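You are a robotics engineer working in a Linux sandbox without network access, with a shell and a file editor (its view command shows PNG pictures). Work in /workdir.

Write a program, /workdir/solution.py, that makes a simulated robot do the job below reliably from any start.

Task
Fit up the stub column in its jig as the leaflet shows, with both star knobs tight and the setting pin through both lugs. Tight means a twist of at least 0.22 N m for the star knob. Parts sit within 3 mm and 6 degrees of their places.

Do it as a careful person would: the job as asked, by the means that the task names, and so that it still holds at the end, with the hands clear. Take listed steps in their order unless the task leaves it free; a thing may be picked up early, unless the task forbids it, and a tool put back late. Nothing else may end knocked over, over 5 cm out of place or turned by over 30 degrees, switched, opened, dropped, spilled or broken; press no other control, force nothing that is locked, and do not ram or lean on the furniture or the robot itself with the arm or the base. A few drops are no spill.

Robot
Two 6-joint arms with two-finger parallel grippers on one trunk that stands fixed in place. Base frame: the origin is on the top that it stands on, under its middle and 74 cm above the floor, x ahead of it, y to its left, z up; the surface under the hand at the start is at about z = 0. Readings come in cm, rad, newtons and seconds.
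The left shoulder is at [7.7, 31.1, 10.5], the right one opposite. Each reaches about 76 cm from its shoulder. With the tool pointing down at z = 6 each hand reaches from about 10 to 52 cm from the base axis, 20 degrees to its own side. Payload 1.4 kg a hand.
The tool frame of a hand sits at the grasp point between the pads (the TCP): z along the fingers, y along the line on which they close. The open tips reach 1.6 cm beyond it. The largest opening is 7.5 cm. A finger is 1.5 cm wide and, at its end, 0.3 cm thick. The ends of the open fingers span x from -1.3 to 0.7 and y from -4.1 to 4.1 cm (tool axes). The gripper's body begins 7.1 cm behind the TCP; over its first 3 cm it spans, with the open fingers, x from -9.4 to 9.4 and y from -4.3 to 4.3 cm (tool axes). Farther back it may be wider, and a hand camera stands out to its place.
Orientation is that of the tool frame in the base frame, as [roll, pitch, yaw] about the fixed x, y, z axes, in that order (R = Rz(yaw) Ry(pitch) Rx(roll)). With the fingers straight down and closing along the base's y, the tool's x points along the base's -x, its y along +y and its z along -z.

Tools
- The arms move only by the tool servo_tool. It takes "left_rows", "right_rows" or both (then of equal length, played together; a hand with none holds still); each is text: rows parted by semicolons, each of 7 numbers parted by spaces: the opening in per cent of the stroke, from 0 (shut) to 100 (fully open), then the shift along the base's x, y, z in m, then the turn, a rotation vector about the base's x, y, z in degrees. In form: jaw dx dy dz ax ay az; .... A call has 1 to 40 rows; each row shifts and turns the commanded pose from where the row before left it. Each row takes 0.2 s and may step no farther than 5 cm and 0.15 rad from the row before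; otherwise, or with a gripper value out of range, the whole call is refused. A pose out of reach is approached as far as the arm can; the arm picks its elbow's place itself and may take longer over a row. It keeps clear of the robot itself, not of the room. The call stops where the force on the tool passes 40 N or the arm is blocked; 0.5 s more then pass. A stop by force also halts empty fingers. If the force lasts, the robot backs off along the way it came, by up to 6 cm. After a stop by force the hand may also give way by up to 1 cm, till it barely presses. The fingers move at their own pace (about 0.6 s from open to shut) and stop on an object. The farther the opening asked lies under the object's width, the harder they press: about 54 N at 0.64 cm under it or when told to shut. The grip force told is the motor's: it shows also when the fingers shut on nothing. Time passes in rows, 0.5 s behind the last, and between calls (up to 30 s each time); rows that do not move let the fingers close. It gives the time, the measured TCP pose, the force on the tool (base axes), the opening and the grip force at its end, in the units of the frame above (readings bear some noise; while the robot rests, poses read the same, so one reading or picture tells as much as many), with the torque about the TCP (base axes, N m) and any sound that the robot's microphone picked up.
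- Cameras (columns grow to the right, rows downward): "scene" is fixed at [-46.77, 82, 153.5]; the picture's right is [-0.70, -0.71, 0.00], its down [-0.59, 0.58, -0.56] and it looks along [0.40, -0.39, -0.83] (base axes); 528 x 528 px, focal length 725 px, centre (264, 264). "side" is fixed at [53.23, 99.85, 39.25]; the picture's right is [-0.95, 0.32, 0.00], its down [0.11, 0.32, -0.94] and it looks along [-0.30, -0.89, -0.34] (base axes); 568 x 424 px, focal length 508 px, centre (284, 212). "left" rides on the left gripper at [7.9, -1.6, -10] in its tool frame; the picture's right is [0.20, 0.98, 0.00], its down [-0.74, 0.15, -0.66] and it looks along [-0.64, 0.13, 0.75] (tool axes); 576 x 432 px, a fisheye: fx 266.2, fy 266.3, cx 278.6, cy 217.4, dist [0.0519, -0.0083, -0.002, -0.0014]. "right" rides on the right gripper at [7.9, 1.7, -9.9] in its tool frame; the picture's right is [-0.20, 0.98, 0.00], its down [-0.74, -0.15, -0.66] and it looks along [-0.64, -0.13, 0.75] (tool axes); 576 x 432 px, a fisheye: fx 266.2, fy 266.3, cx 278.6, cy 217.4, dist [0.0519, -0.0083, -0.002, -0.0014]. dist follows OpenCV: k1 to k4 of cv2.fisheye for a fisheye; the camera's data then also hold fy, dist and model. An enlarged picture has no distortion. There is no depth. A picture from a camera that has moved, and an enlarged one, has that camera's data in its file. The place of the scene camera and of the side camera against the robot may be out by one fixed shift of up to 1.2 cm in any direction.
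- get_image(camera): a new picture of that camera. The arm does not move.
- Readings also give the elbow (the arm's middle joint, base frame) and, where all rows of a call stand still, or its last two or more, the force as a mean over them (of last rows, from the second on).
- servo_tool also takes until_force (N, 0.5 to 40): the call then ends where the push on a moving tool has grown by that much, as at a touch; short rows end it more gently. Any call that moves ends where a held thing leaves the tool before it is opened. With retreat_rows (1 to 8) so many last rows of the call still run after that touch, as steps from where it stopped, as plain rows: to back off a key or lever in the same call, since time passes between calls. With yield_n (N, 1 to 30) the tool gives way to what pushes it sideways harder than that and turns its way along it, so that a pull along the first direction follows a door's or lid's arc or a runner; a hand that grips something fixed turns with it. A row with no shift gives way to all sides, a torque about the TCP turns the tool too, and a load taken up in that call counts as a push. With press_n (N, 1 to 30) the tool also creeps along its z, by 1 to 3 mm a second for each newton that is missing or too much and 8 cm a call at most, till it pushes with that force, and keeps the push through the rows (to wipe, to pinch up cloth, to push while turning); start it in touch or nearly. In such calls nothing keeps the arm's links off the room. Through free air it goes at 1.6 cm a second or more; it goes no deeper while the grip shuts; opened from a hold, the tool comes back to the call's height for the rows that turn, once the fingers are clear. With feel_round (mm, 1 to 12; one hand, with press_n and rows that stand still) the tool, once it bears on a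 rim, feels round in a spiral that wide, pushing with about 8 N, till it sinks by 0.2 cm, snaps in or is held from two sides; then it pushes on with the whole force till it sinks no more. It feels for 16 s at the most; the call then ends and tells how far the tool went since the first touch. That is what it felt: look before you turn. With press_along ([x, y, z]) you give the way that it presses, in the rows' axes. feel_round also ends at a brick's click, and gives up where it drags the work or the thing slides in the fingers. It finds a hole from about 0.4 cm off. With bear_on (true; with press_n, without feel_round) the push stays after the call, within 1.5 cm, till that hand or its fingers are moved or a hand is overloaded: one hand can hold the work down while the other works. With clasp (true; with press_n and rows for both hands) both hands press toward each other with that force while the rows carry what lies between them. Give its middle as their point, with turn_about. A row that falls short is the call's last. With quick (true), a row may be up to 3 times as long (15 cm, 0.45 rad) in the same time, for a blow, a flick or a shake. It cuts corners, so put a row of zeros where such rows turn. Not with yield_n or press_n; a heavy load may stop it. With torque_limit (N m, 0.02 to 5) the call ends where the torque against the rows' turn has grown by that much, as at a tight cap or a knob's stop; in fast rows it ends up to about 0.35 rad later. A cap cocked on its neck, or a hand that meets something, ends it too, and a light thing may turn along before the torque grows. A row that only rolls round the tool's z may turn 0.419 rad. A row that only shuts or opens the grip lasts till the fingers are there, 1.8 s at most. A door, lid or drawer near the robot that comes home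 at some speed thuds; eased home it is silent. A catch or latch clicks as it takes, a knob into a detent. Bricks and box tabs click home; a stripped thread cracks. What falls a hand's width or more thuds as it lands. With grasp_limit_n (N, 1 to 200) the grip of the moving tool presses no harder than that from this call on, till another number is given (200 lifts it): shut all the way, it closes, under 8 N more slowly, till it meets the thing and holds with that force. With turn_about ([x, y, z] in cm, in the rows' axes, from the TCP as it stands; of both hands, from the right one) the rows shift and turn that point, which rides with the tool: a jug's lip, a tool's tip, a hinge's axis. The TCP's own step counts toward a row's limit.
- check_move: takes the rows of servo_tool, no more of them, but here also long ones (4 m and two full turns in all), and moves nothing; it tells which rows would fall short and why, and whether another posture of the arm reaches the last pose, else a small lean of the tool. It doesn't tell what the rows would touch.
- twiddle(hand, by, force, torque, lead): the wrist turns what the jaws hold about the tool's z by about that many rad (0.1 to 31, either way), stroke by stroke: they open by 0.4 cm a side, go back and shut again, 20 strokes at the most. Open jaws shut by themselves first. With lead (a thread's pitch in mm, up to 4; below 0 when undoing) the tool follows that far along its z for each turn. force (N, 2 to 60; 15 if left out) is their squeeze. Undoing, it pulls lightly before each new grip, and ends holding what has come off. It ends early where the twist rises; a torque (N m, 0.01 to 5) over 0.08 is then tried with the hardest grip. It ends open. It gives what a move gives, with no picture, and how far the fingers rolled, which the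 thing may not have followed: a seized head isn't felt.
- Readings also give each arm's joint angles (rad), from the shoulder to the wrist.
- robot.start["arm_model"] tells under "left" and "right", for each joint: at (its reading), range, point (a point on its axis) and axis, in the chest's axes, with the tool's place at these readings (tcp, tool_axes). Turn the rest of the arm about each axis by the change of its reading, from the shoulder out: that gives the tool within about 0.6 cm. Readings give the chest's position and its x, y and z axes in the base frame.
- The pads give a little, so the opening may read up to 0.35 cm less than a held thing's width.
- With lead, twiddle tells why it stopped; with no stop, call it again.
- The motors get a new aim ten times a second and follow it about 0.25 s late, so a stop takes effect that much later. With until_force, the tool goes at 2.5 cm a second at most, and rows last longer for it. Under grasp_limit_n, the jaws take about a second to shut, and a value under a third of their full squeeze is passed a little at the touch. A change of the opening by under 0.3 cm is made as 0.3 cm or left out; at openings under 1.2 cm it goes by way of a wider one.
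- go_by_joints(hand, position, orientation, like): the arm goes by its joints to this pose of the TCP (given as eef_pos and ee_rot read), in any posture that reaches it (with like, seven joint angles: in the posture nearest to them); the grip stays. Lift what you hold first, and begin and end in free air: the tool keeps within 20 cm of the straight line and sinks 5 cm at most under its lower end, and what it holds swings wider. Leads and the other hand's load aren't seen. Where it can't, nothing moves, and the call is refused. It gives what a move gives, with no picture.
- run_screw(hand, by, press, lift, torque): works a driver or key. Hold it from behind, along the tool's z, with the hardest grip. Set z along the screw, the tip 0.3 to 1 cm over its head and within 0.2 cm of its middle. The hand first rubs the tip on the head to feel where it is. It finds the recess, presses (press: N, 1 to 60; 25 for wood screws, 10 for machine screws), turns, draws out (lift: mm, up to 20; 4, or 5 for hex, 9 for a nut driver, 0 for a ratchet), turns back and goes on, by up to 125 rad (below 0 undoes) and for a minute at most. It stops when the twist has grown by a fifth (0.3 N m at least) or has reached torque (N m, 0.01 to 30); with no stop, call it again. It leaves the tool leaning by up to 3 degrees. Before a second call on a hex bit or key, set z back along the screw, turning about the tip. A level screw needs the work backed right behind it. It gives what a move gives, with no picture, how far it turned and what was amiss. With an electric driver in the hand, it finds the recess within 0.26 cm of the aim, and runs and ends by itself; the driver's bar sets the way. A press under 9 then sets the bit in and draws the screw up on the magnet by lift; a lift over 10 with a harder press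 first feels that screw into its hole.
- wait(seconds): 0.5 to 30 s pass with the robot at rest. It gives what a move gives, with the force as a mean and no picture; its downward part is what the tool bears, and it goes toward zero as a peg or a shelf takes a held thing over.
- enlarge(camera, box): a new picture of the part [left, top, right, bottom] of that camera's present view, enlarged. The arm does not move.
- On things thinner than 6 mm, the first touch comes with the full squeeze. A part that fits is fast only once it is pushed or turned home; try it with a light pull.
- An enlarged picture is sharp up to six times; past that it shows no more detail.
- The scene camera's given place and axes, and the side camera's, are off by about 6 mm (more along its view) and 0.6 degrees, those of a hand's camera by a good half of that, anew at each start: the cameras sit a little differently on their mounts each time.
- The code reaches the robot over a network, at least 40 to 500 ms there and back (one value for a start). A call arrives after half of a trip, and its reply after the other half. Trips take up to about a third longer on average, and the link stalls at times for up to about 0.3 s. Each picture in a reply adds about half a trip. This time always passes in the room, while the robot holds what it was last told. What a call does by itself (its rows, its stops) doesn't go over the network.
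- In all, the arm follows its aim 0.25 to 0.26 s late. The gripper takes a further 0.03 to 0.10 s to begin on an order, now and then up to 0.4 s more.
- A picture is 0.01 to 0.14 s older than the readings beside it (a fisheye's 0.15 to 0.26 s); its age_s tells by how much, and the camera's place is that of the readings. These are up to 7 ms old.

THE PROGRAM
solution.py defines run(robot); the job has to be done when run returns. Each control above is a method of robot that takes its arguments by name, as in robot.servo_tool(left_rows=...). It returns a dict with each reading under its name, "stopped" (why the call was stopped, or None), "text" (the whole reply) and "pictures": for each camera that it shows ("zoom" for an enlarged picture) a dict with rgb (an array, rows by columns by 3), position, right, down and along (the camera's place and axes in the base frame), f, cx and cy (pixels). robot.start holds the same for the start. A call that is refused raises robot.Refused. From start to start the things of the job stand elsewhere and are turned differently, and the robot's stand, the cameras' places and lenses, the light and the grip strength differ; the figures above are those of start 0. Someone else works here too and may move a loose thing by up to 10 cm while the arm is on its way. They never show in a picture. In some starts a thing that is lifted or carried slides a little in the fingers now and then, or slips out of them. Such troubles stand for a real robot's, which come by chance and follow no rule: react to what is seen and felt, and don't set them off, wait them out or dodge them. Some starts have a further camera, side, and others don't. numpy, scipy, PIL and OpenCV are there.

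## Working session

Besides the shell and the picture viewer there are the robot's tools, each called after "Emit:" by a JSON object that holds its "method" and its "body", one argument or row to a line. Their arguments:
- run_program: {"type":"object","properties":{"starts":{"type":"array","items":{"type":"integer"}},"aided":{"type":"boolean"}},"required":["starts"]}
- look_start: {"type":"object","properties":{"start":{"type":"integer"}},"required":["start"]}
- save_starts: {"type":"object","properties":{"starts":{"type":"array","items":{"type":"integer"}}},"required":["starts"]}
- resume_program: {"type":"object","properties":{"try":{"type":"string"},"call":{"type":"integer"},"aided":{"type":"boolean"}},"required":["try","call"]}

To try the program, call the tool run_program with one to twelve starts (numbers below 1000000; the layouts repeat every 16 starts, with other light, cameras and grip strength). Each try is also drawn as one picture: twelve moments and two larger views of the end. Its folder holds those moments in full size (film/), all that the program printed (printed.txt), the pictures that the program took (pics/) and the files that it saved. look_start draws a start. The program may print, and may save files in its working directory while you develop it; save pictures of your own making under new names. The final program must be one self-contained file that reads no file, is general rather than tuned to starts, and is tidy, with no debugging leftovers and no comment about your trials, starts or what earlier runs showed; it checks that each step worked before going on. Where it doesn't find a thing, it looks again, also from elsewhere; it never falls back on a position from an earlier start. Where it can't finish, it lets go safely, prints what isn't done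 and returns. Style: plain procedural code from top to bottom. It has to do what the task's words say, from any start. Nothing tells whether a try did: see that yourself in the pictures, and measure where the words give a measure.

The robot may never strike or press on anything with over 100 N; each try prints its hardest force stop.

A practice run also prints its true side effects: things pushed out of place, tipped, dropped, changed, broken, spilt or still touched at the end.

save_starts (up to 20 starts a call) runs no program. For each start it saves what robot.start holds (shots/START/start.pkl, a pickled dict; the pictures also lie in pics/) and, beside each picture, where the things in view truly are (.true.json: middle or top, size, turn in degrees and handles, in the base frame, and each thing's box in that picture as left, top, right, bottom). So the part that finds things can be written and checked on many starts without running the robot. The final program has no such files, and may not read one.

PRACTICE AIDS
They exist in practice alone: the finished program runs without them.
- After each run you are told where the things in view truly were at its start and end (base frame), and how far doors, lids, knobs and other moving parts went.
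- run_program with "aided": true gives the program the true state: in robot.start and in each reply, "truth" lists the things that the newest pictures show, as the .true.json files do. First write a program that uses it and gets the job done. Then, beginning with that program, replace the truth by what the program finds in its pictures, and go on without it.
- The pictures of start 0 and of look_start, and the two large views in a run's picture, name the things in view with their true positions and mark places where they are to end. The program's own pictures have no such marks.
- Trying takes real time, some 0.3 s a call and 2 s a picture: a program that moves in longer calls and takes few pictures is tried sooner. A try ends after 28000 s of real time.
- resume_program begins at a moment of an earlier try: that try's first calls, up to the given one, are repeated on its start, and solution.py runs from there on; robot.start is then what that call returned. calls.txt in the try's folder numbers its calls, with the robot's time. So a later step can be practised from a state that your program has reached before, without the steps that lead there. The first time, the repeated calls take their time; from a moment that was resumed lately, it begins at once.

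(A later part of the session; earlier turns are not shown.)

```bash
cd /workdir; sed -n 1,520p dev/handle.py
```

```text
from plan import *

# ---------------------------------------------------------------- close looks

LOOSE = doubt(0.6, 0.6, yaw=3)
SEATED = doubt(0.04, 0.04, 0.01, 0.3, 0.3, 0.6)
UNSEATED = doubt(0.2, 0.2, 0.2, 3, 3, 3)
GRIPPED = doubt(0.06, 0.04, 0.06, 0.7, 1, 0.7)
SLIPPED = doubt(0.5, 0.05, 0.5, 2, 10, 2)


def in_own_frame(at, root):
    """A doubt about the parent's origin and axes, as it is in the frame of a child at that pose."""
    back = at[:3, :3].T
    return np.block([[back, back @ np.cross(at[:3, 3], np.eye(3))], [np.zeros((3, 3)), back]]) @ root


def corners_of(things, name):
    return apply(placed(things, name), things[name]['mesh']['edges'][:, 0])


def put(things, name, parent, at, homed=True):
    """Notes where a thing is. A home is a pose that it keeps to, so that the errors of many looks do not add up."""
    things[name].update(parent=parent, at=at, home=at if homed else None)


def attach(things, name, parent):
    put(things, name, parent, inverse(placed(things, parent)) @ placed(things, name), False)


def home_of(n):
    return n['at'] if n.get('home') is None else n['home']


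def loosen(n, root):
    """Frees a node about its home, beginning from where it stands."""
    n.update(at=home_of(n), root=root, u=np.linalg.lstsq(root, to_twist(inverse(home_of(n)) @ n['at']), rcond=None)[0])


def turn_tabs(things, scene, picture):
    """Turns the post by a right angle, or end for end, if its tabs have shown better that way in the last few looks."""
    turns, scores = [end @ turn('z', a) for end in (np.eye(4), shift(z=10) @ turn('x', 180)) for a in (0, 90)], []
    for M in local(scene['post']) @ np.array(turns):
        seen = outline(dict(scene, post=dict(scene['post'], at=M, root=None)), picture, 'camera', 3)
        rows = (seen['owner'] == 'post') & (seen['own'][:, 2] > 10.1) & (M[2, 2] > -0.7)
        offsets, strengths = edges_near(picture, seen['pixels'][rows], seen['normals'][rows], 3) if rows.any() else np.zeros((2, 1, 1))
        scores.append((strengths * np.exp(-0.25 * offsets ** 2)).max(1).sum() / (len(offsets) + 8))
    scores = 0.7 * things['post'].get('tabs', 0) + np.array(scores)
    note('post tabs', scores)
    best = np.argmax(scores + (0.15, 0, 0, 0))
    scene['post'].update(at=local(scene['post']) @ turns[best], u=np.zeros(6))
    things['post'].update(at=things['post']['at'] @ turns[best], tabs=scores[np.arange(4) ^ best])


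def merit(n):
    return n['matched'] - 0.4 * n['expected']


def better(scene, second, name):
    """The second of two fitted scenes if it shows a node clearly better than the first."""
    return second if merit(second[name]) > merit(scene[name]) + 0.025 * scene[name]['expected'] else scene


def second_try(scene, views, name, root, judged):
    """Searches afresh for one node of a fit; gives the scene that shows the judged node better."""
    second = {key: dict(n) for key, n in scene.items()}
    second[name].update(root=root, u=np.zeros(6))
    if len(views) > 1 and second[name]['parent'] not in SIDE:
        search(second, name, *views[0])
        fit(second, views[:1], (3, 2))
        second[name].update(at=local(second[name]), root=root / 3, u=np.zeros(6))
    search(second, name, *views[-1], blurs=(12, 7, 4, 2) if len(views) > 1 else (6, 4, 2, 1), count=1000)
    second[name].update(at=local(second[name]), root=root, u=np.zeros(6))
    fit(second, views, (6, 4, 2), 6)
    note('AGAIN', name, judged, share(scene[judged]), share(second[judged]), merit(scene[judged]), merit(second[judged]))
    return better(scene, second, judged)


def follow_slide(scene, views, name):
    """Tries a held thing farther and farther down between the fingers; gives the scene that shows it best."""
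    down, best = -unit(placed(scene, scene[name]['parent'])[2, :3] * (1, 0, 1)), scene
    for far in np.arange(0.25, 3.3, 0.3):
        second, at = {key: dict(n) for key, n in scene.items()}, pose(far * down) @ local(scene[name])
        second[name].update(at=at, root=in_own_frame(at, 2 * GRIPPED), u=np.zeros(6))
        fit(second, views[:1], (4,))
        fit(second, views, (8, 4, 2), 6)
        note('   slide', far, share(second[name]), merit(second[name]), merit(scene[name]))
        best = better(best, second, name)
    return best


def levelled(M, before):
    """The pose M of a thing that has only slid and turned on the bench since it stood as before."""
    return flat(*M[:2, 3], before[2, 3], yaw_of(M @ inverse(before))) @ pose(rotation=before[:3, :3])


def surroundings(cell, hand, anchor, unsure):
    """The nodes that a look fits: what the hand holds and what stands with the anchor. Other things near by only hide."""
    things, near = cell['things'], {}
    for name in things:
        top = lineage(things, name)[-1]
        if name == anchor == other(hand):
            near[name] = dict(things[name], mesh=fingers_mesh(cell['now'][name + '_grip_width']))
        elif top in (hand, anchor) and name != hand:
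            near[name] = dict(things[name], at=things[name]['at'] if top == hand or name in unsure else home_of(things[name]), root=None)
        elif top not in SIDE and np.linalg.norm(things[top]['at'][:2, 3] - things[hand]['at'][:2, 3]) < 22:
            near[name] = dict(things[name], root=None, traced=False)
    return near


def look(cell, hand, focus, points=None, unsure=None, rough=False):
    """Fits the hand, its load and what stands with the focus to new pictures; gives the share of the focus's edges
    that were found, or None where it is out of sight. An enlarged picture is added round the points, if there are any."""
    views = [(wide_picture(cell, hand), 'camera')]
    things, arm, tool, unsure = cell['things'], cell[hand], tool_now(cell, hand), unsure or {}
    anchor = lineage(things, focus)[-1]
    near = surroundings(cell, hand, anchor, unsure)
    held = [name for name in near if near[name]['parent'] == hand]
    scene = scene_of(cell, hand, tool, cell['now'][hand + '_grip_width'], near, doubt(0.3, 0.3, 0.3, 0.7, 0.7, 0.7))
    if anchor in (*SIDE, 'jig'):
        lost, wide = hand, doubt(0.7, 0.7, 0.5, 1, 1, 1.5)
    else:
        lost, wide = anchor, doubt(1, 1, 0.5, yaw={'knob': 15, 'holder': 2, 'rest': 2}.get(kind_of(anchor), 5))
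        scene[lost]['root'] = LOOSE
    if rough and anchor != hand:
        scene[lost]['root'] = wide
        search(scene, lost, *views[0])
    fit(scene, views, (7, 4))
    for name in near:
        if near[name]['traced'] and near[name]['parent']:
            loosen(scene[name], in_own_frame(near[name]['at'], GRIPPED) if name in held else unsure.get(name, SEATED))
    fit(scene, views, (3, 2))
    if points is not None:
        points = apply(placed(scene, focus) @ inverse(placed(things, focus)), points)
        views.append((close_picture(cell, hand, apply(inverse(placed(scene, 'camera')), points)), 'camera'))
        fit(scene, views, (9, 5, 3, 2), 6)
    judged = focus if focus not in unsure or focus == anchor else near[focus]['parent']
    if anchor != hand and scene[judged]['expected'] > 40 and share(scene[judged]) < 0.55:
        scene = second_try(scene, views, lost, wide, judged)
    if points is not None and focus == anchor == 'post':
        turn_tabs(things, scene, views[1][0])
    for name, root in unsure.items():
        if name != anchor and scene[name]['expected'] > 40 and share(scene[name]) < 0.66:
            scene = second_try(scene, views, name, root, name)
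    for name in held:
        if rough and anchor == hand:
            scene = follow_slide(scene, views, name)
        if scene[name]['expected'] > 40 and share(scene[name]) < 0.62:
            scene = second_try(scene, views, name, in_own_frame(near[name]['at'], SLIPPED), name)
    note('look', snap(scene, views, focus), focus, ' '.join(f"{n[:3]}{n[-1]}={share(scene[n]):.2f}/{scene[n]['expected']:.0f}" for n in near if n in (focus, anchor, *held, *unsure)),
         'hand', np.array(step_between(tool, placed(scene, hand))) * (1, 1, 1, 57.3, 57.3, 57.3))
    found = {name: local(scene[name]) for name in near if share(scene[name]) > 0.38}
    if any(name not in held for name in found):
        found[anchor] = levelled(local(scene[anchor]), things[anchor]['at'])
        things[hand]['at'] = found[anchor] @ inverse(local(scene[anchor])) @ placed(scene, hand)
        arm['drift'] = np.eye(4)
        arm['drift'] = from_twist(step_between(tool_now(cell, hand), things[hand]['at']))
    for name, at in found.items():
        note(*('   moved', name, to_twist(inverse(things[name]['at']) @ at) * (1, 1, 1, 57.3, 57.3, 57.3)) * (name == focus or name in held))
        things[name]['at'] = at
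        if name in held and np.linalg.norm(np.linalg.solve(GRIPPED, to_twist(at @ inverse(home_of(things[name]))))) > 4:
            note('SLID', name, to_twist(at @ inverse(home_of(things[name]))) * (1, 1, 1, 57.3, 57.3, 57.3))
            things[name]['home'] = at
    return share(scene[focus]) if scene[focus]['expected'] > 25 else None


def still_held(cell, name):
    thing = cell['things'][name]
    return thing['parent'] in SIDE and abs(cell['now'][thing['parent'] + '_grip_width'] - thing['grip']['width']) < 0.35


def look_at_load(cell, name):
    """Sees how a thing lies in the fingers, where it may have slid down."""
    things = cell['things']
    hand, corners = things[name]['parent'], corners_of(things, name)
    found = look(cell, hand, name, np.vstack([corners, corners - (0, 0, 2)]), rough=True)
    if not still_held(cell, name) or found is not None and found < 0.38:
        raise Trouble(f'the {name} is not in the fingers')


def inspect(cell, name, unsure=None):
    """Goes to look at a thing from near by and from one of its broad sides; gives the share of its edges that were found."""
    sides = np.array([(0, a * 0.7, 0.7) for a in BOTH]) @ turn('z', yaw_of(placed(cell['things'], name)))[:3, :3].T
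    hand = view(cell, corners_of(cell['things'], name).mean(0), 28 if cell['unseen'] else 21, sides=None if name in ('post', *LOADS) else sides)
    if hand is None:
        return 0.0
    look(cell, hand, lineage(cell['things'], name)[-1], rough=True)
    return look(cell, hand, name, corners_of(cell['things'], name), unsure or {name: UNSEATED}) or 0.0


# ---------------------------------------------------------------- the first look round

def locate(cell, name, views):
    """Enters a thing among the known ones if the views show it, and a close look at a small one bears that out;
    tells whether they do."""
    found = []
    for M, score in candidates(cell, views, kind_of(name), 3):
        if score > 0.22:
            M, edges = confirm(cell, views, name, M)
            found += [(score * edges, M)] if edges > max(0.4, 0.15 / score) else []
    note('locate', name, [(round(float(s), 2), M[:2, 3]) for s, M in found])
    for _, M in sorted(found, key=lambda entry: -entry[0]):
        cell['things'].update(group(cell, name, M))
        if name == 'leaflet':
            del cell['unseen'][1:]
        if name in ('leaflet', *LOADS) or inspect(cell, name) > 0.4:
            return True
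        del cell['things'][name]
    return False


def survey(cell):
    """Calibrates both arms on the jig and finds every thing on the bench."""
    for hand in SIDE:
        glide(cell, hand, shift(-2, 0, 5) @ tool_now(cell, hand) @ turn('y', -12), 2)
        park(cell, hand)
    for spots in ([(32, 14), (32, -4)], [(40, 30), (40, -25)], [(22, 0), (22, 10)]):
        for hand, spot in zip(SIDE, spots):
            view(cell, (*spot, 0), 36, [hand])
            calibrate_mount(cell, hand)
        cell['bench'] = bench_top(cell)
        jig, score = candidates(cell, cell['views'], 'jig', 1)[0]
        if score > 0.55:
            break
    else:
        raise Trouble('the jig was not found')
    for hand, spots in zip(SIDE, ([(24, 48), (46, 52), (62, 40)], [(24, -14), (46, -22), (34, -42)])):
        for roll, distance in ((1.4, 30), (0.0, 26), (-1.2, 30), (0.0, 38)):
            view(cell, jig[:3, 3] + (0, 4 * SIDE[hand], 2), distance, [hand], roll * SIDE[hand])
        for spot in spots:
            view(cell, (*spot, 0), 36, [hand])
        calibrate_mount(cell, hand)
    jig, counts = calibrate_joints(cell, jig)
    if min(counts.values()) < 2:
        raise Trouble('the arms could not be calibrated on the jig')
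    cell['things'].update(group(cell, 'jig', jig))
    missing = ['rest', 'holder', 'leaflet', 'post', 'strap 1', 'strap 2', 'knob 1', 'knob 2']
    for spots in ([], [(30, 70), (50, 0)], [(12, 50), (12, -8)], [(50, 25), (58, -35)], [(15, 18), (15, -50)], [(60, 65), (35, 5)]):
        for hand, spot in zip(SIDE, spots):
            view(cell, (*spot, 0), 33, [hand])
        cell['bench'] = bench_top(cell)
        missing = [name for name in missing if not locate(cell, name, cell['views'])]
        if not missing:
            cell.update(unseen=[], views=[])
            return
    raise Trouble('not found: ' + ', '.join(missing))


# ---------------------------------------------------------------- finding a lost thing

COLOURS = {'post': 'red', 'knob': 'red', 'pin': 'brass'}


def look_round(cell, target, distance, sides=None):
    """Looks at a point; gives a scene of all known things, fitted to what the hand sees, or None if no hand can."""
    cell['views'].clear()
    hand, things = view(cell, target, distance, sides=sides), cell['things']
    if hand is None:
        return None
    known = {name: dict(n, root=None if n['parent'] or name == 'jig' else LOOSE / 2)
             for name, n in things.items() if lineage(things, name)[-1] not in SIDE}
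    scene = scene_of(cell, hand, tool_now(cell, hand), cell['now'][hand + '_grip_width'], known, doubt(0.4, 0.4, 0.3, 0.7, 0.7, 0.7))
    fit(scene, [(cell['views'][-1]['picture'], 'camera')], (7, 4, 3, 2))
    return scene


def strange(cell, scene, picture, kind, width):
    """A picture of the newest view with only those edges that border on a kind's colour and that nothing known accounts for."""
    seen, eye, (height, breadth) = cell['views'][-1], placed(scene, 'camera'), picture['rgb'].shape[:2]
    maps = colour_maps(cell, seen)
    mask = cv2.dilate((maps[COLOURS.get(kind, 'steel')] > 0.3).astype(np.uint8), np.ones((7, 7))) * cv2.erode(maps['clear'].astype(np.uint8), np.ones((5, 5)))
    for frame, half in STAND + arm_blocks(cell, other(seen['hand']), joints_now(cell, other(seen['hand']))) + [block(0, 0, 1, 43, 0, 31, placed(scene, 'leaflet') @ inverse(BOARD))]:
        points = apply(inverse(eye) @ frame, np.array(list(itertools.product(np.linspace(-1, 1, 5), repeat=3))) * (half + 0.5))
        if (points[:, 2] > 3).sum() > 3:
            cv2.fillConvexPoly(mask, cv2.convexHull(project(seen['picture'], points[points[:, 2] > 3]).astype(np.int32)), 0)
    rays = sight(picture, np.stack(np.meshgrid(np.arange(breadth), np.arange(height)), -1))
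    mask = cv2.remap(mask.astype(np.float32), project(seen['picture'], rays).astype(np.float32), None, cv2.INTER_LINEAR)
    known = np.ones_like(mask)
    columns, rows = outline(scene, picture, 'camera', 2)['pixels'].astype(int).T
    known[rows, columns] = 0
    mask = (mask * cv2.erode(known, np.ones((width, width))))[..., None]
    return {key: picture[key] for key in picture if key != 'maps'} | {'gradients': {blur: [g * mask for g in gradients(picture, blur)] for blur in (0.8, 1.4)}}


def strange_spots(cell, scene, kind, size, near):
    """The places on the bench round which the newest view has the most edges that may be those of a lost thing."""
    picture = cell['views'][-1]['picture']
    gx, gy = gradients(strange(cell, scene, picture, kind, 7), 0.8)
    rows, columns = np.nonzero((gx * gx + gy * gy).sum(2) > 0.6)
    points = on_level(picture, placed(scene, 'camera'), np.c_[columns, rows], 1.2)
    borders = GROUND[:, 0, 1] - CELL / 2, GROUND[0, :, 0] - CELL / 2
    density = np.pad(np.histogram2d(points[:, 1], points[:, 0], borders)[0], (0, 1)).clip(0, 8) * cv2.erode(cell['bench'], np.ones((19, 19)))
    density = cv2.GaussianBlur(density, (0, 0), size / 4 / CELL) / (1 + (np.linalg.norm(GROUND - near[:2], axis=2) / 20) ** 2)
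    spots = []
    while len(spots) < 3 and density.max() > 0.04:
        spots.append(np.r_[GROUND[np.unravel_index(density.argmax(), density.shape)], 1.2])
        note('  spot', spots[-1], density.max())
        density[np.linalg.norm(GROUND - spots[-1][:2], axis=2) < 0.5 * size + 2] = 0
    return spots


def guesses(kind, picture, eye, spot):
    """Slides the outlines of a thing, lying in many ways, over an enlarged picture of a spot; gives the poses that meet most edges."""
    small = {'rgb': picture['rgb'][::3, ::3], **{key: picture[key] / 3 for key in ('f', 'cx', 'cy')}}
    maps = np.array([cv2.resize(m, None, fx=1 / 3, fy=1 / 3, interpolation=cv2.INTER_AREA) for m in edge_maps(picture, 5)])
    corners, rng, found = MESH[kind]['edges'][:, 0], np.random.default_rng(0), []
    scale = apply(inverse(eye), spot)[2] / small['f']
    half = 2 * int(2 / scale)
    windows = np.lib.stride_tricks.sliding_window_view(np.pad(maps, ((0, 0), (half, half), (half, half))), (2 * half + 1,) * 2, (1, 2))
    for count in range(6000):
        axis, tilt = rng.uniform(0, 360), max(rng.uniform(-50, 50), 0)
        M = turn('zxz', (axis, tilt, rng.uniform(0, 360))) @ RESTING[kind][count % len(RESTING[kind])]
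        low, high = apply(M, corners).min(0), apply(M, corners).max(0)
        M = pose((*spot[:2] - (low + high)[:2] / 2, rng.choice((0, 2.2)) - low[2])) @ M
        points, ways, _ = edge_points(small, MESH[kind], inverse(eye) @ M, 4)
        pixels, ahead = (project(small, apply(inverse(eye) @ M, P)) for P in (points, points + 0.01 * ways))
        bins = np.round(np.arctan2(*((ahead - pixels) * (1, -1)).T) / (np.pi / 8)).astype(int) % 8
        sums = windows[bins, pixels[:, 1].astype(int), pixels[:, 0].astype(int), ::2, ::2].sum(0, dtype=np.int32)
        row, column = np.unravel_index(sums.argmax(), sums.shape)
        aside = eye[:3, :2] @ (2 * np.array([column, row]) - half) * scale
        found.append((sums.max() / 255 - 0.18 * len(pixels), pose(aside) @ M))
    chosen = []
    for _, M in sorted(found, key=lambda entry: -entry[0])[:300]:
        if len(chosen) < 10 and all(np.abs(apply(M, corners) - apply(before, corners)).max() > 1.2 for before in chosen):
            chosen.append(M)
    return chosen


def fit_stray(kind, M, sights, standing):
    """Fits a guess, made in the first of some sights, to all of them; each is a picture and its camera's pose.
    The standing things may hide a part of it. Gives its node."""
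    frame = pose(apply(M, middle_of(kind)), sights[0][1][:3, :3])
    scene = {k: node(None, eye, root=doubt(0.12, 0.12) if len(sights) > 1 else None) for k, (_, eye) in enumerate(sights)}
    scene |= {'frame': node(None, frame, root=doubt(0.2, 0.2, 0.8, 6, 6, 2.5)), kind: node('frame', inverse(frame) @ M, MESH[kind])}
    views = [(picture, k) for k, (picture, _) in enumerate(sights)]
    search(scene, 'frame', *views[-1], blurs=(7, 4, 2.5), count=400)
    if len(sights) > 1:
        search(scene, 0, *views[0], blurs=(7, 4), count=100)
    fit(scene, views, (7, 5, 3))
    scene |= standing
    fit(scene, views, (2,))
    return dict(scene[kind], at=placed(scene, kind))


def lying_at(cell, kind, M):
    """Corrects a seen pose by what is known of it: a thing that is nearly level is level, and it rests on something.
    Gives None for a pose in mid-air."""
    middle = middle_of(kind)
    for rest in RESTING[kind]:
        if (M @ inverse(rest))[2, 2] > 0.998 or kind == 'pin' and abs(M[2, 0]) < 0.06:
            level = turn('z', yaw_of(M @ inverse(rest))) @ rest
            M = pose(apply(M, middle) - apply(level, middle)) @ level
    points, blocks = skin(kind, M), obstacles(dict(cell, unseen=[]))
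    heights = np.arange(1.3, -1.6, -0.04)
    touches = np.array([min(P[:, 2].min(), *(gaps_to(frame, half, P).min() for frame, half in blocks)) < 0.02
                        for P in points + heights[:, None, None] * (0, 0, 1)])
    landings = heights[1:][touches[1:] & ~touches[:-1]]
    if len(landings):
        return shift(z=min(landings, key=abs)) @ M
    return M if touches.any() else None


def recognise(cell, name, spot, size):
    """Looks closely at a spot from above and then from aside; enters the thing among the known ones if two views
    agree that it lies there and a third bears them out, and tells whether they do."""
    kind, sides, before = kind_of(name), None, []
    for count in range(3):
        scene = look_round(cell, spot, 18 + size, sides)
        if scene is None:
            return False
        rim = np.vstack([np.c_[circle(*spot[:2], size / 2 + 2), np.full(20, z)] for z in (0.5, 3)])
        picture = close_picture(cell, cell['views'][-1]['hand'], apply(inverse(placed(scene, 'camera')), rim))
        fit(scene, [(cell['views'][-1]['picture'], 'camera'), (picture, 'camera')], (5, 3, 2))
        keep(dict(scene=scene, picture=picture, spot=spot, name=name, size=size, seen={k: v for k, v in cell['views'][-1].items() if k != 'colours'}), 'rec')
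        newest = strange(cell, scene, picture, kind, 9), placed(scene, 'camera')
        standing = {'known ' + key: node(None, placed(scene, key), scene[key]['mesh'], traced=False) for key in cell['things'] if key in scene and key not in SIDE}
        fits = sorted((fit_stray(kind, M, [newest], standing) for M in guesses(kind, *newest, spot)), key=merit, reverse=True)[:4]
        pairs = [fit_stray(kind, n['at'], sights, standing) for earlier, made in before
                 for sights, nodes in (([earlier, newest], made), ([newest, earlier], fits)) for n in nodes]
        best = max(pairs or fits, key=merit)
        note('RECOGNISE', snap({'camera': node(None, newest[1]), 'x': node(None, best['at'], MESH[kind])}, [(picture, 'camera')], name), name, count, spot, [round(float(share(n)), 2) for n in pairs or fits], share(best), best['expected'], best['at'][:3, 2:].T)
        M = lying_at(cell, kind, best['at'])
        if share(best) > 0.5 - 0.04 * count and pairs and M is not None:
            cell['things'][name] = dict(node(None, M, MESH[kind]), perched=skin(kind, M)[:, 2].min() > 0.5)
            if inspect(cell, name) > 0.4:
                return True
            del cell['things'][name]
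        if max(share(n) for n in fits + [best]) < 0.35:
            return False
        before, spot = [(newest, fits)], apply(best['at'], middle_of(kind)).clip((0, -99, 0), (99, 99, 14))
        heading = np.degrees(np.arctan2(*best['at'][1::-1, 1]))
        sides = np.array([apply(turn('yz', (40, heading + a)), (0, 0, 1)) for a in range(0, 360, 30) if count or abs(wrap(a, 180)) < 31])
        sides = sides[sides @ unit(newest[1][:3, 3] - spot) < 0.85]
    return False


def hunt(cell, name, lost_at):
    """Searches the bench for a thing, outward from where it was lost."""
    cell['things'].pop(name, None)
    size = np.linalg.norm(np.sort(np.ptp(MESH[kind_of(name)]['edges'][:, 0], axis=0))[1:])
    tops = [frame[2, 3] + half[2] for frame, half in obstacles(cell) if gaps_to(frame, half, np.r_[lost_at[:2], frame[2, 3]]) < 1]
    tried, spots = [], [np.r_[lost_at[:2], top] for top in tops if 9 < top < lost_at[2]][-1:]
    cell['unseen'] = [block(*lost_at[:2], 30, 30, 0, 9 if name == 'post' else 6)]
    for dx, dy in ((0, 0), (-8, 0), (4, 15), (4, -15), (14, 0), (-12, 20), (-12, -20), (0, 35), (0, -35), (20, 25), (20, -25), (0, 0)):
        scene = look_round(cell, (lost_at[0] + dx, lost_at[1] + dy, 0), 30)
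        if scene:
            spots += strange_spots(cell, scene, kind_of(name), size, lost_at + (dx, dy, 0))
        while spots:
            spot = spots.pop(0)
            if sum(np.linalg.norm(spot - before) < 3 for before in tried) < 2:
                tried.append(spot)
                if recognise(cell, name, spot, size):
                    cell['unseen'] = []
                    return
    raise Trouble(f'the {name} was not found')


def find_tray(cell, tray):
    """Finds a tray that has been moved, with what it bears."""
    things = cell['things']
    x, y, _ = things[tray]['at'][:3, 3]
    for part in [part for part in things if tray in lineage(things, part)]:
        del things[part]
    cell.update(unseen=[block(x, y, 30, 30, 0, 9)], views=[])
    for dx, dy in ((0, 0), (-10, 0), (5, 14), (5, -14), (14, 0), (-12, 18), (-12, -18)):
        if view(cell, (x + dx, y + dy, 0), 32) and locate(cell, tray, cell['views']):
            cell['unseen'] = []
            return
    raise Trouble(f'the {tray} was not found')


def seek(cell, name, places):
    """Finds a thing that is not in a hand: at one of these stations, on a tray that has been moved, or anywhere round about."""
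    things = cell['things']
    lost_at = corners_of(things, name).mean(0)
    for place in places:
        put(things, name, place['parent'], home_of(place), place['parent'])
        if np.linalg.norm(corners_of(things, name).mean(0) - lost_at) < 9:
            if inspect(cell, name) > 0.47:
                put(things, name, place['parent'], things[name]['at'], place['parent'])
                return
            if place['parent'] in LOADS and inspect(cell, place['parent'], {name: UNSEATED}) < 0.35:
                find_tray(cell, place['parent'])
                if name in things and inspect(cell, name) > 0.47:
                    return
    hunt(cell, name, lost_at)


# ---------------------------------------------------------------- picking up

def hover(cell, hand, tools):
    """Goes through free air to the first of these poses that the arm takes with ease, or else to the last."""
    balls, blocks = load_balls(cell, hand), obstacles(cell, hand)
    choices = [joints_for(cell[hand], tool) for tool in tools]
    easy = (q for q in choices if leeway(cell[hand], q) > 0.05 and clearance(cell, hand, q, balls, blocks)[0] > 0.9)
    travel(cell, hand, next(easy, choices[-1]))


def reach_for(cell, name, hand, g, way, unsure=None, place=None):
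    """Brings the open fingers round a thing, or round the place where it should be, by sight."""
    things = cell['things']
    place = place or things[name]

    def tool(out):
        return where(cell, place) @ way['alike'] @ g['tool'] @ out

    def seen(rough):
        found = look(cell, hand, name, corners_of(things, name), unsure, rough)
        if found is not None and found < 0.38:
            raise Trouble(f'the {name} is not where it was')

    if place['parent'] != other(hand):
        park(cell, other(hand))
    cell[hand]['jaw'] = g['opening']
    hover(cell, hand, [shift(z=more) @ tool(way['exit']) for more in (2.5, 1.2, 0)])
    seen(True)
    if miss(cell, hand, tool(way['exit']))[1] > 25 or not ways_at(cell, name, place, {0: (hand, dict(g, slack=0.15))}, [way['alike']]):
        raise Trouble(f'the {name} cannot be taken that way')
    for out, within in ((way['exit'], 0.2), (np.eye(4), 0.12)):
        for tries in range(4):
            far, turned = miss(cell, hand, tool(out))
            note('  miss', far, turned)
            if far < within * (1 + tries / 2) and turned < 1.5 + tries / 2:
                break
            if far > 2 and tries > 1 or turned > 25:
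                raise Trouble(f'the {hand} hand does not get to the {name}')
            settle(cell, hand, tool(out), within)
            seen(False)
        else:
            if miss(cell, hand, tool(out))[0] > 0.5:
                raise Trouble(f'the {hand} hand does not get to the {name}')


def grasp(cell, name, hand, g, way):
    """Shuts the fingers on a thing and sees how it lies between them."""
    things = cell['things']
    width = open_to(cell, hand, 0)
    note('  shut', width)
    if abs(width - g['width']) > 0.3:
        raise Trouble(f'the {name} was not gripped')
    things[name].update(at=things[name]['at'] @ way['alike'], home=None, grip=g)
    look(cell, hand, name, corners_of(things, name), {name: doubt(0.05, 0.1, 0.02, 1, 0.5, 1.5)})
    off = to_twist(inverse(things[hand]['at']) @ placed(things, name) @ g['tool'])
    note('  gripped', off * (1, 1, 1, 57.3, 57.3, 57.3))
    put(things, name, hand, from_twist(off * (1, 0, 1, 0, 1, 0)) @ inverse(g['tool']))


def pick(cell, name, plan):
    """Takes a thing by the planned grip and lifts it clear."""
    things, hand, g = cell['things'], plan['hand'], plan['grip']
    note('PICK', name, hand, 'lean', g['lean'], 'cost', plan['cost'], 't', cell['now']['time'])
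    place = dict(things[name])
    reach_for(cell, name, hand, g, plan['from'])
    grasp(cell, name, hand, g, plan['from'])
    clear = lifted(kind_of(name), place, placed(things, name), 0.5)
    if name != 'pin' or place['parent'] != 'head':
        rise(cell, hand, 1.2, 5)
    for _ in range(3):
        settle(cell, hand, clear @ inverse(things[name]['at']), 0.5, tries=2)
        look_at_load(cell, name)
```

```bash
cd /workdir; sed -n 520,1048p dev/handle.py
```

```text
        look_at_load(cell, name)
        if placed(things, name)[2, 3] > clear[2, 3] - 0.6:
            break


def hand_over(cell, name, goal):
    """Passes a held thing to the other hand, which takes it by a grip that suits the goal."""
    giver, held = present_hold(cell, name)
    q, g, way = choose_meeting(cell, name, goal)
    travel(cell, giver, q)
    look_at_load(cell, name)
    reach_for(cell, name, other(giver), g, way)
    grasp(cell, name, other(giver), g, way)
    open_to(cell, giver, held['opening'])
    glide(cell, giver, tool_now(cell, giver) @ shift(z=-APART), 0.7)
    park(cell, giver)
    look_at_load(cell, name)


# ---------------------------------------------------------------- setting down
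# For each kind: how far over its place it first meets something, how it is tilted to go in, and what is looked at.
# A gusset can only be tilted away from the post, so its aim is shifted from attempt to attempt instead.

MEETS = {'sole': 1.7, 'strap': 2.0, 'knob': 1.05, 'post': 0.6, 'gusset': 0.56, 'head': 0.6, 'lug': 0.56}
TILTS = {'post': (0.0, 2.5, 2.5, 1.5, 1.5), 'gusset': (-0.56, 0.9, 0.3, 4, 3), 'head': (0.0, 2.5, 1.0, 3, 2), 'lug': (-0.56, 1.1, 0.3, 4, 3)}
OFF_POST = (0, 0.12, 0.24, 0.34, -0.06, 0.2)
SIGHT = {'sole': (5.5, 5.5, 2.5), 'strap': (3.5, 1.5, 3), 'knob': (2.2, 2.2, 3.5), 'post': (5, 5, 3), 'gusset': (3, 2.5, 4),
         'head': (4.7, 2.8, 1.5), 'lug': (3, 2.5, 4), 'pin': (5, 2.5, 2)}


def goal_of(cell, plan):
    return where(cell, plan['place']) @ plan['to']['alike']


def off_goal(cell, name, plan):
    """The twist from the planned pose to the held thing."""
    return to_twist(inverse(goal_of(cell, plan)) @ placed(cell['things'], name))


def holding_at(cell, name, plan, M):
    """The tool pose that holds the thing at M from its planned pose."""
    return goal_of(cell, plan) @ M @ inverse(cell['things'][name]['at'])


def look_at_place(cell, name, plan, rough=False):
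    """Looks at the held thing and at the place that it goes to."""
    if not still_held(cell, name):
        raise Trouble(f'the {name} slipped out')
    x, y, z = SIGHT[kind_of(name)]
    points = apply(goal_of(cell, plan), list(itertools.product((-x, x), (-y, y), (-0.5, z))))
    base = plan['place']['parent']
    for afresh in (rough, True):
        found = look(cell, plan['hand'], base or name, None if rough and base else points, rough=afresh)
        if found is None or found > 0.3:
            return
    raise Trouble(f'the {base or name} was not seen')


def carry(cell, name, plan):
    """Takes the held thing through free air to just short of its place; where the post will hide it, it is looked at first."""
    M, back = goal_of(cell, plan), inverse(cell['things'][name]['at'])
    if kind_of(name) == 'gusset' and plan['place']['parent'] == 'sole' and back[0, 0] < 0:
        hover(cell, plan['hand'], [M @ shift(1.5, y, z) @ back for z in (6.5, 5) for y in (6, -6, 4.5, -4.5)] + [lifted('gusset', plan['place'], M) @ back])
        look_at_load(cell, name)
        back = inverse(cell['things'][name]['at'])
    hover(cell, plan['hand'], [lifted(kind_of(name), plan['place'], M, more) @ back for more in (2, 1, 0)])
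    look_at_place(cell, name, plan, rough=True)
    look_at_load(cell, name)
    ways = ways_at(cell, name, plan['place'], {0: present_hold(cell, name)}, [plan['to']['alike']])
    if not ways:
        raise Trouble(f'the {name} has shifted too far in the fingers')
    plan['to'] = ways[0]


def line_up(cell, name, plan, M, within, point=(0, 0, 0)):
    """Brings the held thing, by sight, to M from its planned pose."""
    hand, things = plan['hand'], cell['things']
    for _ in range(4):
        settle(cell, hand, holding_at(cell, name, plan, M), 0.7 * within, apply(things[name]['at'], point))
        look_at_place(cell, name, plan)
        far, turned = miss(cell, hand, holding_at(cell, name, plan, M), apply(things[name]['at'], point))
        note('  lined', far, turned, off_goal(cell, name, plan) * (1, 1, 1, 57.3, 57.3, 57.3))
        if far < within and turned < 0.9:
            return
        if far > 1.2:
            break
    if far > within + 0.45:
        raise Trouble(f'something holds the {name} up')


def tilted(key, level):
    return shift(*key[:3]) @ shift(z=level) @ turn('xy', key[3:]) @ shift(z=-level)


def lead(cell, name, plan, keys, level=0.0):
    """Leads the held thing through poses, each x, y, z, roll and pitch about a point at that level."""
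    keys = np.array(keys, float)
    path = np.vstack([np.linspace(a, b, 4 + int(2 * np.abs(b - a)[:3].max()), endpoint=False) for a, b in zip(keys, keys[1:])] + [keys[-1]])
    return sweep(cell, plan['hand'], [holding_at(cell, name, plan, tilted(key, level)) for key in path])


def seat(cell, name, plan, attempt):
    """One try at setting the held thing into its place. A close fit goes in tilted: its lowest corner is set
    inside the hole and drawn into the hole's corner, and the thing is righted as it sinks."""
    kind, hand = kind_of(name), plan['hand']
    meets = MEETS[kind]
    if kind in TILTS:
        level, length, width, roll, pitch = TILTS[kind]
        a, b = 1 if kind == 'gusset' else (-1) ** (attempt // 2), (-1) ** attempt
        x, y, dip = -0.1 * a, -0.13 * b, length * sine(pitch) + width * sine(roll)
        keys = [(x, y, meets + dip + 0.25, -roll * b, pitch * a), (x, y, meets + dip - 0.3, -roll * b, pitch * a),
                (0.45 * a, 0.5 * b, meets + dip - 0.5, -roll * b, pitch * a), (0.05 * a, 0.05 * b, -0.3, 0, 0)]
        keys = keys + np.outer((1, 1, 1.6, 1.6), (OFF_POST[attempt] * (kind == 'gusset'), 0, 0, 0, 0))
    else:
        level, keys = 0.0, [(0, 0, meets + 0.3, 0, 0), (0, 0, -0.3, 0, 0)]
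    if attempt:
        look_at_load(cell, name)
    line_up(cell, name, plan, tilted(keys[0], level), 0.12, (0, 0, level))
    lead(cell, name, plan, keys, level)
    note('  seat', attempt, off_goal(cell, name, plan) * (1, 1, 1, 57.3, 57.3, 57.3), cell['now'][hand + '_wrist_force'])
    depth = 0.3
    if off_goal(cell, name, plan)[2] > 0.15:
        depth = 0.7
        stir = [(0.35 * a, 0.35 * b, -0.6, b, -a) for a, b in ((1, 0), (0, 1), (-1, 0), (0, -1))]
        lead(cell, name, plan, [(0, 0, -0.3, 0, 0)] + stir + [(0, 0, -0.7, 0, 0)], level)
    look_at_place(cell, name, plan)
    seated = off_goal(cell, name, plan)[2] < 0.5 * min(meets, 0.8)
    note('  seat seen', off_goal(cell, name, plan) * (1, 1, 1, 57.3, 57.3, 57.3))
    rise(cell, hand, depth - 0.15 if seated else depth + meets + 0.5)
    return seated


def lower(cell, hand, most):
    """Lowers a hand by small steps till something stops it; tells whether something did."""
    heights = [tool_now(cell, hand)[2, 3]]
    rise(cell, hand, -0.3)
    for _ in np.arange(0, most, 0.3):
        rise(cell, hand, -0.3)
        heights.append(tool_now(cell, hand)[2, 3])
        note('  stand', heights[0] - heights[-1])
        if len(heights) > 3 and heights[-3] - heights[-1] < 0.2:
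            rise(cell, hand, 0.25)
            return True
    return False


def drag(cell, name, plan):
    """Presses the shut fingertips on a thing, draws it along and finds it again."""
    hand = plan['hand']
    note('DRAG', name, hand, plan['grip']['lean'], plan['drag'], plan['cost'])
    reach_for(cell, name, hand, plan['grip'], plan['from'])
    lower(cell, hand, 2)
    rise(cell, hand, -0.7)
    glide(cell, hand, pose(plan['drag']) @ tool_now(cell, hand), 0.5)
    note('  dragged', tool_now(cell, hand)[:3, 3], cell['now'][hand + '_wrist_force'])
    rise(cell, hand, 4.5, 6)
    hunt(cell, name, corners_of(cell['things'], name).mean(0) + plan['drag'])


def stand(cell, name, plan):
    """Sets the held thing on the bare bench."""
    line_up(cell, name, plan, shift(z=2 if name == 'sole' else 1.2), 0.25)
    if not lower(cell, plan['hand'], 4):
        raise Trouble(f'the {name} did not meet the bench')


def let_go(cell, name, plan, short=np.eye(4)):
    """Opens the fingers, draws them away and makes sure that the thing is seen in its place."""
    things, hand, place = cell['things'], plan['hand'], plan['place']
    at = place['at'] @ plan['to']['alike'] @ short
    away = placed(things, place['parent']) @ at @ inverse(things[name]['at']) @ plan['to']['exit']
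    at = at @ inverse(plan['to']['alike'])
    open_to(cell, hand, plan['grip']['opening'])
    put(things, name, place['parent'], at, place['parent'] and 'strokes' not in place)
    glide(cell, hand, away, 0.7)
    slack = np.inf if not place['parent'] else 2.5 if 'strokes' in place or name == 'pin' else 1
    found = look(cell, hand, name, corners_of(things, name), {name: UNSEATED}, rough=not place['parent'])
    for again in (True, False):
        off = to_twist(inverse(at) @ things[name]['at'])
        note('IN PLACE', name, found, off * (1, 1, 1, 57.3, 57.3, 57.3))
        if (found or 0) > 0.45 and np.linalg.norm(off / (0.35, 0.35, 0.25, 0.07, 0.07, 0.07)) < slack:
            return
        if again:
            found = inspect(cell, name)
    raise Trouble(f'the {name} is not in its place')


# ---------------------------------------------------------------- the knobs

ON_STUD = doubt(0.03, 0.03, 0.15, 0.3, 0.3, 6)


def twist(cell, hand, axis, degrees, **options):
    """Turns the tool clockwise, as seen from above, about an upright axis through this point."""
    tool, about = tool_now(cell, hand), pose(axis)
    return sweep(cell, hand, [about @ turn('z', -a) @ inverse(about) @ tool for a in degrees * eased(int(abs(degrees) / 5) + 3)], **options)


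def start_thread(cell, name, plan):
    """Sets the knob on its stud and turns it under a light push until a pull no longer lifts it."""
    hand, axis, stroke = plan['hand'], goal_of(cell, plan)[:3, 3], plan['to']['stroke']
    for _ in range(6):
        line_up(cell, name, plan, shift(z=MEETS['knob'] + 0.3), 0.1)
        rise(cell, hand, -1.1)
        twist(cell, hand, axis, stroke)
        low = tool_now(cell, hand)[2, 3]
        rise(cell, hand, 1.5)
        note('  thread', off_goal(cell, name, plan), tool_now(cell, hand)[2, 3] - low)
        if tool_now(cell, hand)[2, 3] - low < 0.27 and off_goal(cell, name, plan)[2] < 1.2:
            rise(cell, hand, -0.8)
            plan['to']['alike'] = plan['to']['alike'] @ turn('z', -stroke)
            return
        rise(cell, hand, 0.8)
        twist(cell, hand, axis, -stroke)
    raise Trouble(f'the {name} did not take its thread')


def tighten(cell, hand, axis):
    """Turns on by small steps until the twist is about twice the one asked; tells whether it got there."""
    for _ in range(8):
        twist(cell, hand, axis, 3)
        note('  torque', cell['now'][hand + '_moment'][2], yaw_of(tool_now(cell, hand)))
        if cell['now'][hand + '_moment'][2] > 0.52:
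            twist(cell, hand, axis, -1.5)
            return True
    return False


def run_down(cell, name, goal, hand, g, way):
    """Runs a knob down its stud stroke by stroke and tightens it."""
    things, start = cell['things'], where(cell, goal) @ way['alike']
    axis, g = start[:3, 3], dict(g, opening=STROKE)

    def new_grip():
        """Takes the knob's first pair of hollows after the stroke's start; gives how far after it they lie."""
        knob = placed(things, name)
        late = (yaw_of(start) - yaw_of(knob) + 12) % 60 - 12
        put(things, name, 'jig', inverse(placed(things, 'jig')) @ flat(*axis[:2], knob[2, 3], yaw_of(start) - late), False)
        return max(late, 0)

    late = new_grip()
    reach_for(cell, name, hand, g, dict(way, alike=np.eye(4)), {name: ON_STUD})
    for _ in range(50):
        height = placed(things, name)[2, 3] - axis[2]
        open_to(cell, hand, 0)
        attach(things, name, hand)
        stopped = twist(cell, hand, axis, way['stroke'] - late, torque_limit=0.3)
        note('  stroke', way['stroke'] - late, height, cell['now'][hand + '_grip_width'], cell['now'][hand + '_moment'], stopped)
        tight = stopped and height < 0.3 and tighten(cell, hand, axis)
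        away, yaw = tool_now(cell, hand) @ way['exit'], yaw_of(placed(things, name))
        late = new_grip()
        open_to(cell, hand, STROKE)
        if tight:
            glide(cell, hand, away)
            return
        twist(cell, hand, axis, wrap(yaw - yaw_of(placed(things, name)) + 90) - 90)
        settle(cell, hand, placed(things, name) @ g['tool'], 0.3)
        if (look(cell, hand, name, unsure={name: ON_STUD}, rough=True) or 0) < 0.35:
            raise Trouble(f'the {name} is not seen on its stud')
        settle(cell, hand, placed(things, name) @ g['tool'], 0.15)
    raise Trouble(f'the {name} does not come tight')


def screw_down(cell, name, goal):
    """Tightens a knob that sits on its thread, with the hand that does it best."""
    holds = holds_of(GRIPS['knob'])
    ways = ways_at(cell, name, dict(goal, strokes=(180, 120, 60)), holds)
    for k in 2 * sorted(ways, key=lambda k: ways[k]['cost'])[:2]:
        note('SCREW', name, holds[k][0], holds[k][1]['lean'], ways[k]['stroke'], ways[k]['cost'])
        try:
            run_down(cell, name, goal, *holds[k], ways[k])
            return
        except Trouble as trouble:
            note('TROUBLE', trouble)
            back_off(cell, holds[k][0])
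            attach(cell['things'], name, 'jig')
    raise Trouble(f'the {name} is not tight')


# ---------------------------------------------------------------- the pin

ENTERED = -1.9
LUGS = ('lug 1', 'lug 2')
ASKEW = {'pin': doubt(0.5, 0.06, 0.06, 0, 1.5, 1.5), **{lug: doubt(0.04, 0.04, 0.05, 7, 0.5, 1) for lug in LUGS}}
PINCHES = [grip('lug', (0, 0, 3.55 + toe(a)), 0, a, 0.6, 0.9, abs(a - 20) / 30) for a in (-15, 0, 15, 30, 42, 52, 60, 68)]
PUSHES = [grip('pin', (-5.6, side * (0.7 * sine(a) - 0.3), -1.7), 90 * side, a, 0, 0, abs(a - 20) / 30)
          for a in (-15, 0, 15, 30, 42, 52, 60, 68) for side in BOTH]


def thread_pin(cell, name, plan):
    """Leads the pin through the near lug and just into the far one; farther on, a lifted lug could lock on it.
    In the hole it is kept rather low, and steered only gently."""
    def holes():
        return [apply(inverse(goal_of(cell, plan)) @ placed(cell['things'], lug), (0, 0, 2.6)) for lug in LUGS]

    near = int(holes()[1][0] < 0)
    line_up(cell, name, plan, shift(-7.6, *holes()[near][1:]), 0.15, (4, 0, 0))
    for reach in np.linspace(-7.1, ENTERED, 10):
        aim = np.r_[reach, holes()[near][1:] - 0.1 * (reach > -5.5) * plan['to']['alike'][2, 1:3], 0, 0, 0]
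        limit = np.array([9, 0.06, 0.06, 0.007, 0.007, 0.007]) * (1 if reach > -6 else 9)
        off = off_goal(cell, name, plan)
        glide(cell, plan['hand'], holding_at(cell, name, plan, from_twist(off + np.clip(aim - off, -limit, limit))), 0.3)
        look_at_place(cell, name, plan)
        note('  pin', reach, off_goal(cell, name, plan) * (1, 1, 1, 57.3, 57.3, 57.3), holes()[near])


def touch(cell, name, place, grips, alikes):
    """Brings the handier hand's fingers to a thing in the column, by one of these grips."""
    holds = holds_of(grips)
    ways = ways_at(cell, name, place, holds, alikes)
    if not ways:
        raise Trouble(f'no hand gets to the {name}')
    k = min(ways, key=lambda k: ways[k]['cost'])
    note('TOUCH', name, holds[k][0], holds[k][1]['lean'], ways[k]['cost'])
    reach_for(cell, name, *holds[k], ways[k], ASKEW, place)
    return *holds[k], ways[k]


def right_lug(cell, name):
    """Stands a leaning lug up between the fingers, without gripping it."""
    place = GOALS['lug'][int(cell['things'][name]['at'][1, 3] > 0)]
    hand, g, way = touch(cell, name, place, PINCHES, ALIKE['lug'])
    open_to(cell, hand, 0.9)
    open_to(cell, hand, g['opening'])
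    put(cell['things'], name, 'head', place['at'])
    glide(cell, hand, tool_now(cell, hand) @ way['exit'], 0.7)


def push_pin(cell):
    """Slides the pin toward the middle with the side of the shut fingers. The strokes are short and rising,
    as the lugs lock on a pin whose end is pressed down."""
    things, pin = cell['things'], cell['things']['pin']
    middle = GOALS['pin'][0]['at'] @ turn('z', 180 * (pin['at'][1, 3] > 0))
    short, slack = abs(pin['at'][1, 3]), 0.9
    hand, g, way = touch(cell, 'pin', station('head', middle @ shift(-short), endwise=1), PUSHES, [np.eye(4)])

    def fingers(x, z):
        return placed(things, 'head') @ middle @ shift(x, 0, z) @ g['tool']

    for _ in range(5):
        step = min(short, 0.8)
        glide(cell, hand, fingers(step - short + slack, 1.1), 0.45)
        note('  finger', to_twist(inverse(placed(things, 'head') @ middle) @ tool_now(cell, hand) @ inverse(g['tool'])))
        glide(cell, hand, fingers(-short - 0.2, 1.1), 0.45)
        put(things, 'pin', 'head', middle @ shift(0.8 * step - short))
        look(cell, hand, 'pin', corners_of(things, 'pin'), ASKEW)
        gain = short + apply(inverse(middle), pin['at'][:3, 3])[0]
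        short, slack = short - gain, min(slack + 0.7 * np.clip(step - gain, -0.3, 0.3), 1.15)
        note('  push', step, gain, short, slack, leans_of(things))
        put(things, 'pin', 'head', middle @ shift(-short))
        if short < 0.12 or max(leans_of(things).values()) > 3.5:
            break
        glide(cell, hand, fingers(-short, 0), 0.45)
        settle(cell, hand, fingers(-short, 0), 0.2, tries=3)
    glide(cell, hand, tool_now(cell, hand) @ way['exit'], 0.7)


def leans_of(things):
    return {lug: abs(np.degrees(things[lug]['at'][1, 2])) for lug in LUGS}


def true_up(cell):
    """Sees to it that both lugs stand upright and that the pin is in the middle."""
    things = cell['things']
    for _ in range(14):
        found = inspect(cell, 'pin', ASKEW)
        leans = leans_of(things)
        note('TRUE', found, leans, things['pin']['at'][:3, 3])
        if found < 0.45:
            continue
        try:
            if max(leans.values()) > 3.5:
                right_lug(cell, max(leans, key=leans.get))
            elif abs(things['pin']['at'][1, 3]) > 0.16:
                push_pin(cell)
            else:
                return
        except Trouble as trouble:
            note('TROUBLE', trouble)
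            for hand in SIDE:
                glide(cell, hand, shift(z=2.5) @ tool_now(cell, hand) @ shift(z=-2.5))
    raise Trouble('the pin is not seen in the middle of two upright lugs')


# ---------------------------------------------------------------- the job

def back_off(cell, hand):
    """Opens a hand and draws it up and back."""
    open_to(cell, hand, cell[hand]['jaw'] or cell['now'][hand + '_grip_width'] + 1.5)
    glide(cell, hand, shift(z=2.5) @ tool_now(cell, hand) @ shift(z=-2.5))


def set_aside(cell, name):
    """Takes whatever is in the fingers to the bare bench, within good reach, lowers it till it is borne and lets it go."""
    things, hand = cell['things'], cell['things'][name]['parent']
    tool, foot = tool_now(cell, hand), cell[hand]['foot'][:2]
    spots = bare_spots(cell, name, 7, foot + 42 * unit(tool[:2, 3] - foot))
    with contextlib.suppress(Trouble):
        hover(cell, hand, [flat(*spot, 13, yaw) @ pose(rotation=tool[:3, :3]) for spot in spots for yaw in (0, -20, 20, -40, 40)] + [tool])
    lower(cell, hand, 30)
    kind, M = kind_of(name), placed(things, name)
    put(things, name, None, lying_at(cell, kind, shift(z=-skin(kind, M)[:, 2].min()) @ M), False)
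    back_off(cell, hand)


def fetch(cell, name, plan):
    """Takes a far thing by its top, however it is turned, sets it down nearer and finds it again."""
    things, hand = cell['things'], plan['hand']
    note('FETCH', name, hand, plan['grip']['lean'], plan['cost'], apply(plan['grip']['tool'], (0, 0, 1.6)))
    reach_for(cell, name, hand, plan['grip'], plan['from'])
    if open_to(cell, hand, 0) < 4.5:
        raise Trouble(f'the {name} was not gripped')
    note('  fetched', cell['now'][hand + '_grip_width'])
    things[name]['grip'] = plan['grip']
    attach(things, name, hand)
    rise(cell, hand, 4, 10)
    note('  fetched', cell['now'][hand + '_grip_width'], tool_now(cell, hand)[:3, 3])
    set_aside(cell, name)
    hunt(cell, name, corners_of(things, name).mean(0))


def recover(cell, name, plan, source):
    """Gets the hands clear after a mishap, and finds the thing again unless it is still well in the fingers."""
    things, failure = cell['things'], (name, plan['hand'], plan['grip']['lean'])
    cell['failures'].append(failure)
    holder, places = things[name]['parent'], [source]
    if holder not in SIDE:
        places = [dict(things[name])]
    elif cell['now'][holder + '_grip_width'] < 0.25:
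        put(things, name, None, placed(things, name), False)
    elif 'place' in plan and np.linalg.norm(off_goal(cell, name, plan)[:3]) < 8:
        glide(cell, holder, lifted(kind_of(name), plan['place'], goal_of(cell, plan), 0.5) @ inverse(things[name]['at']), 0.7)
    for hand in SIDE:
        if hand != things[name]['parent'] and np.linalg.norm(tool_now(cell, hand)[:3, 3] - placed(things, name)[:3, 3]) < 16:
            back_off(cell, hand)
    if things[name]['parent'] in SIDE and (not still_held(cell, name) or cell['failures'].count(failure) % 3 == 0):
        set_aside(cell, name)
        places = [dict(things[name])]
    if things[name]['parent'] not in SIDE:
        seek(cell, name, places)


def deliver(cell, name, plan):
    """Carries a held thing to the planned station and leaves it there."""
    place = plan['place']
    carry(cell, name, plan)
    cell['plan'] = plan, name
    checkpoint(cell, 'carried ' + name)
    if place['parent'] is None:
        stand(cell, name, plan)
    elif 'strokes' in place:
        start_thread(cell, name, plan)
    elif name == 'pin':
        thread_pin(cell, name, plan)
    elif not any(seat(cell, name, plan, attempt) for attempt in range(len(OFF_POST))):
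        raise Trouble(f'the {name} did not go into its place')
    let_go(cell, name, plan, shift(ENTERED * (name == 'pin'), 0, 0.95 * ('strokes' in place)))
    note('DONE', name, 't', cell['now']['time'])


def bring(cell, name, goal, stops):
    """Gets a thing to its goal from wherever it is, and begins afresh after a mishap."""
    source, misses = dict(cell['things'][name]), 0
    for _ in range(16):
        plan, misses = next_move(cell, name, goal, stops, misses == 3), misses % 3
        if cell['things'][name]['parent'] not in SIDE:
            source = dict(cell['things'][name])
        try:
            if 'drag' in plan:
                drag(cell, name, plan)
            elif 'fetch' in plan:
                fetch(cell, name, plan)
            elif cell['things'][name]['parent'] not in SIDE:
                misses += 1
                pick(cell, name, plan)
                misses = 0
            if 'place' in plan:
                deliver(cell, name, plan)
            elif cell['things'][name]['parent'] in SIDE:
                hand_over(cell, name, goal)
            if plan.get('place') is goal:
                return
        except Trouble as trouble:
            if name not in cell['things']:
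                raise
            note('TROUBLE', trouble, cell['now']['stopped'], cell['now']['text'][-300:] if cell['now']['stopped'] else '')
            cell['plan'] = plan, name, source
            checkpoint(cell, f"trouble {len(cell['failures'])}")
            recover(cell, name, plan, source)
    raise Trouble(f'the {name} could not be brought to its place')


def fit_up(cell):
    """Does the leaflet's steps in their order; among like parts, the hardest place comes first."""
    for kind, goals in GOALS.items():
        goals = [goal for k, goal in enumerate(goals) if (kind, k) not in cell['done'].values()]
        while goals:
            names = [name for name in cell['things'] if kind_of(name) == kind and name not in cell['done']]
            if kind == 'post':
                seek(cell, 'post', [dict(cell['things']['post'])])
            costs = [{name: choose(cell, name, goal).get('cost', np.inf) for name in names} for goal in goals]
            k = int(np.argmax([min(cost.values()) for cost in costs]))
            goal, costs = goals.pop(k), costs[k]
            stops = goals if kind == 'gusset' else []
            if min(costs.values()) > 9:
                costs = {name: choose(cell, name, goal, stops).get('cost', np.inf) for name in names}
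            name = min(costs, key=costs.get)
            bring(cell, name, goal, stops)
            if kind == 'knob':
                screw_down(cell, name, goal)
            cell['done'][name] = kind, [g is goal for g in GOALS[kind]].index(True)
            checkpoint(cell, name)
    true_up(cell)


def run(robot):
    cell = new_cell(robot)
    try:
        survey(cell)
        fit_up(cell)
        print('The column is fitted up, with both knobs tight and the pin through both lugs.')
    except (Trouble, ValueError, KeyError) as trouble:
        undone = [kind for kind, goals in GOALS.items() if sum(kind_of(name) == kind for name in cell['done']) < len(goals)]
        print(f"Stopped, as {trouble}. Not done: {', '.join(undone or ['centring the pin'])}.")
        for name in [name for name, thing in cell['things'].items() if thing['parent'] in SIDE]:
            set_aside(cell, name)
    for hand in SIDE:
        with contextlib.suppress(Trouble):
            park(cell, hand)
```

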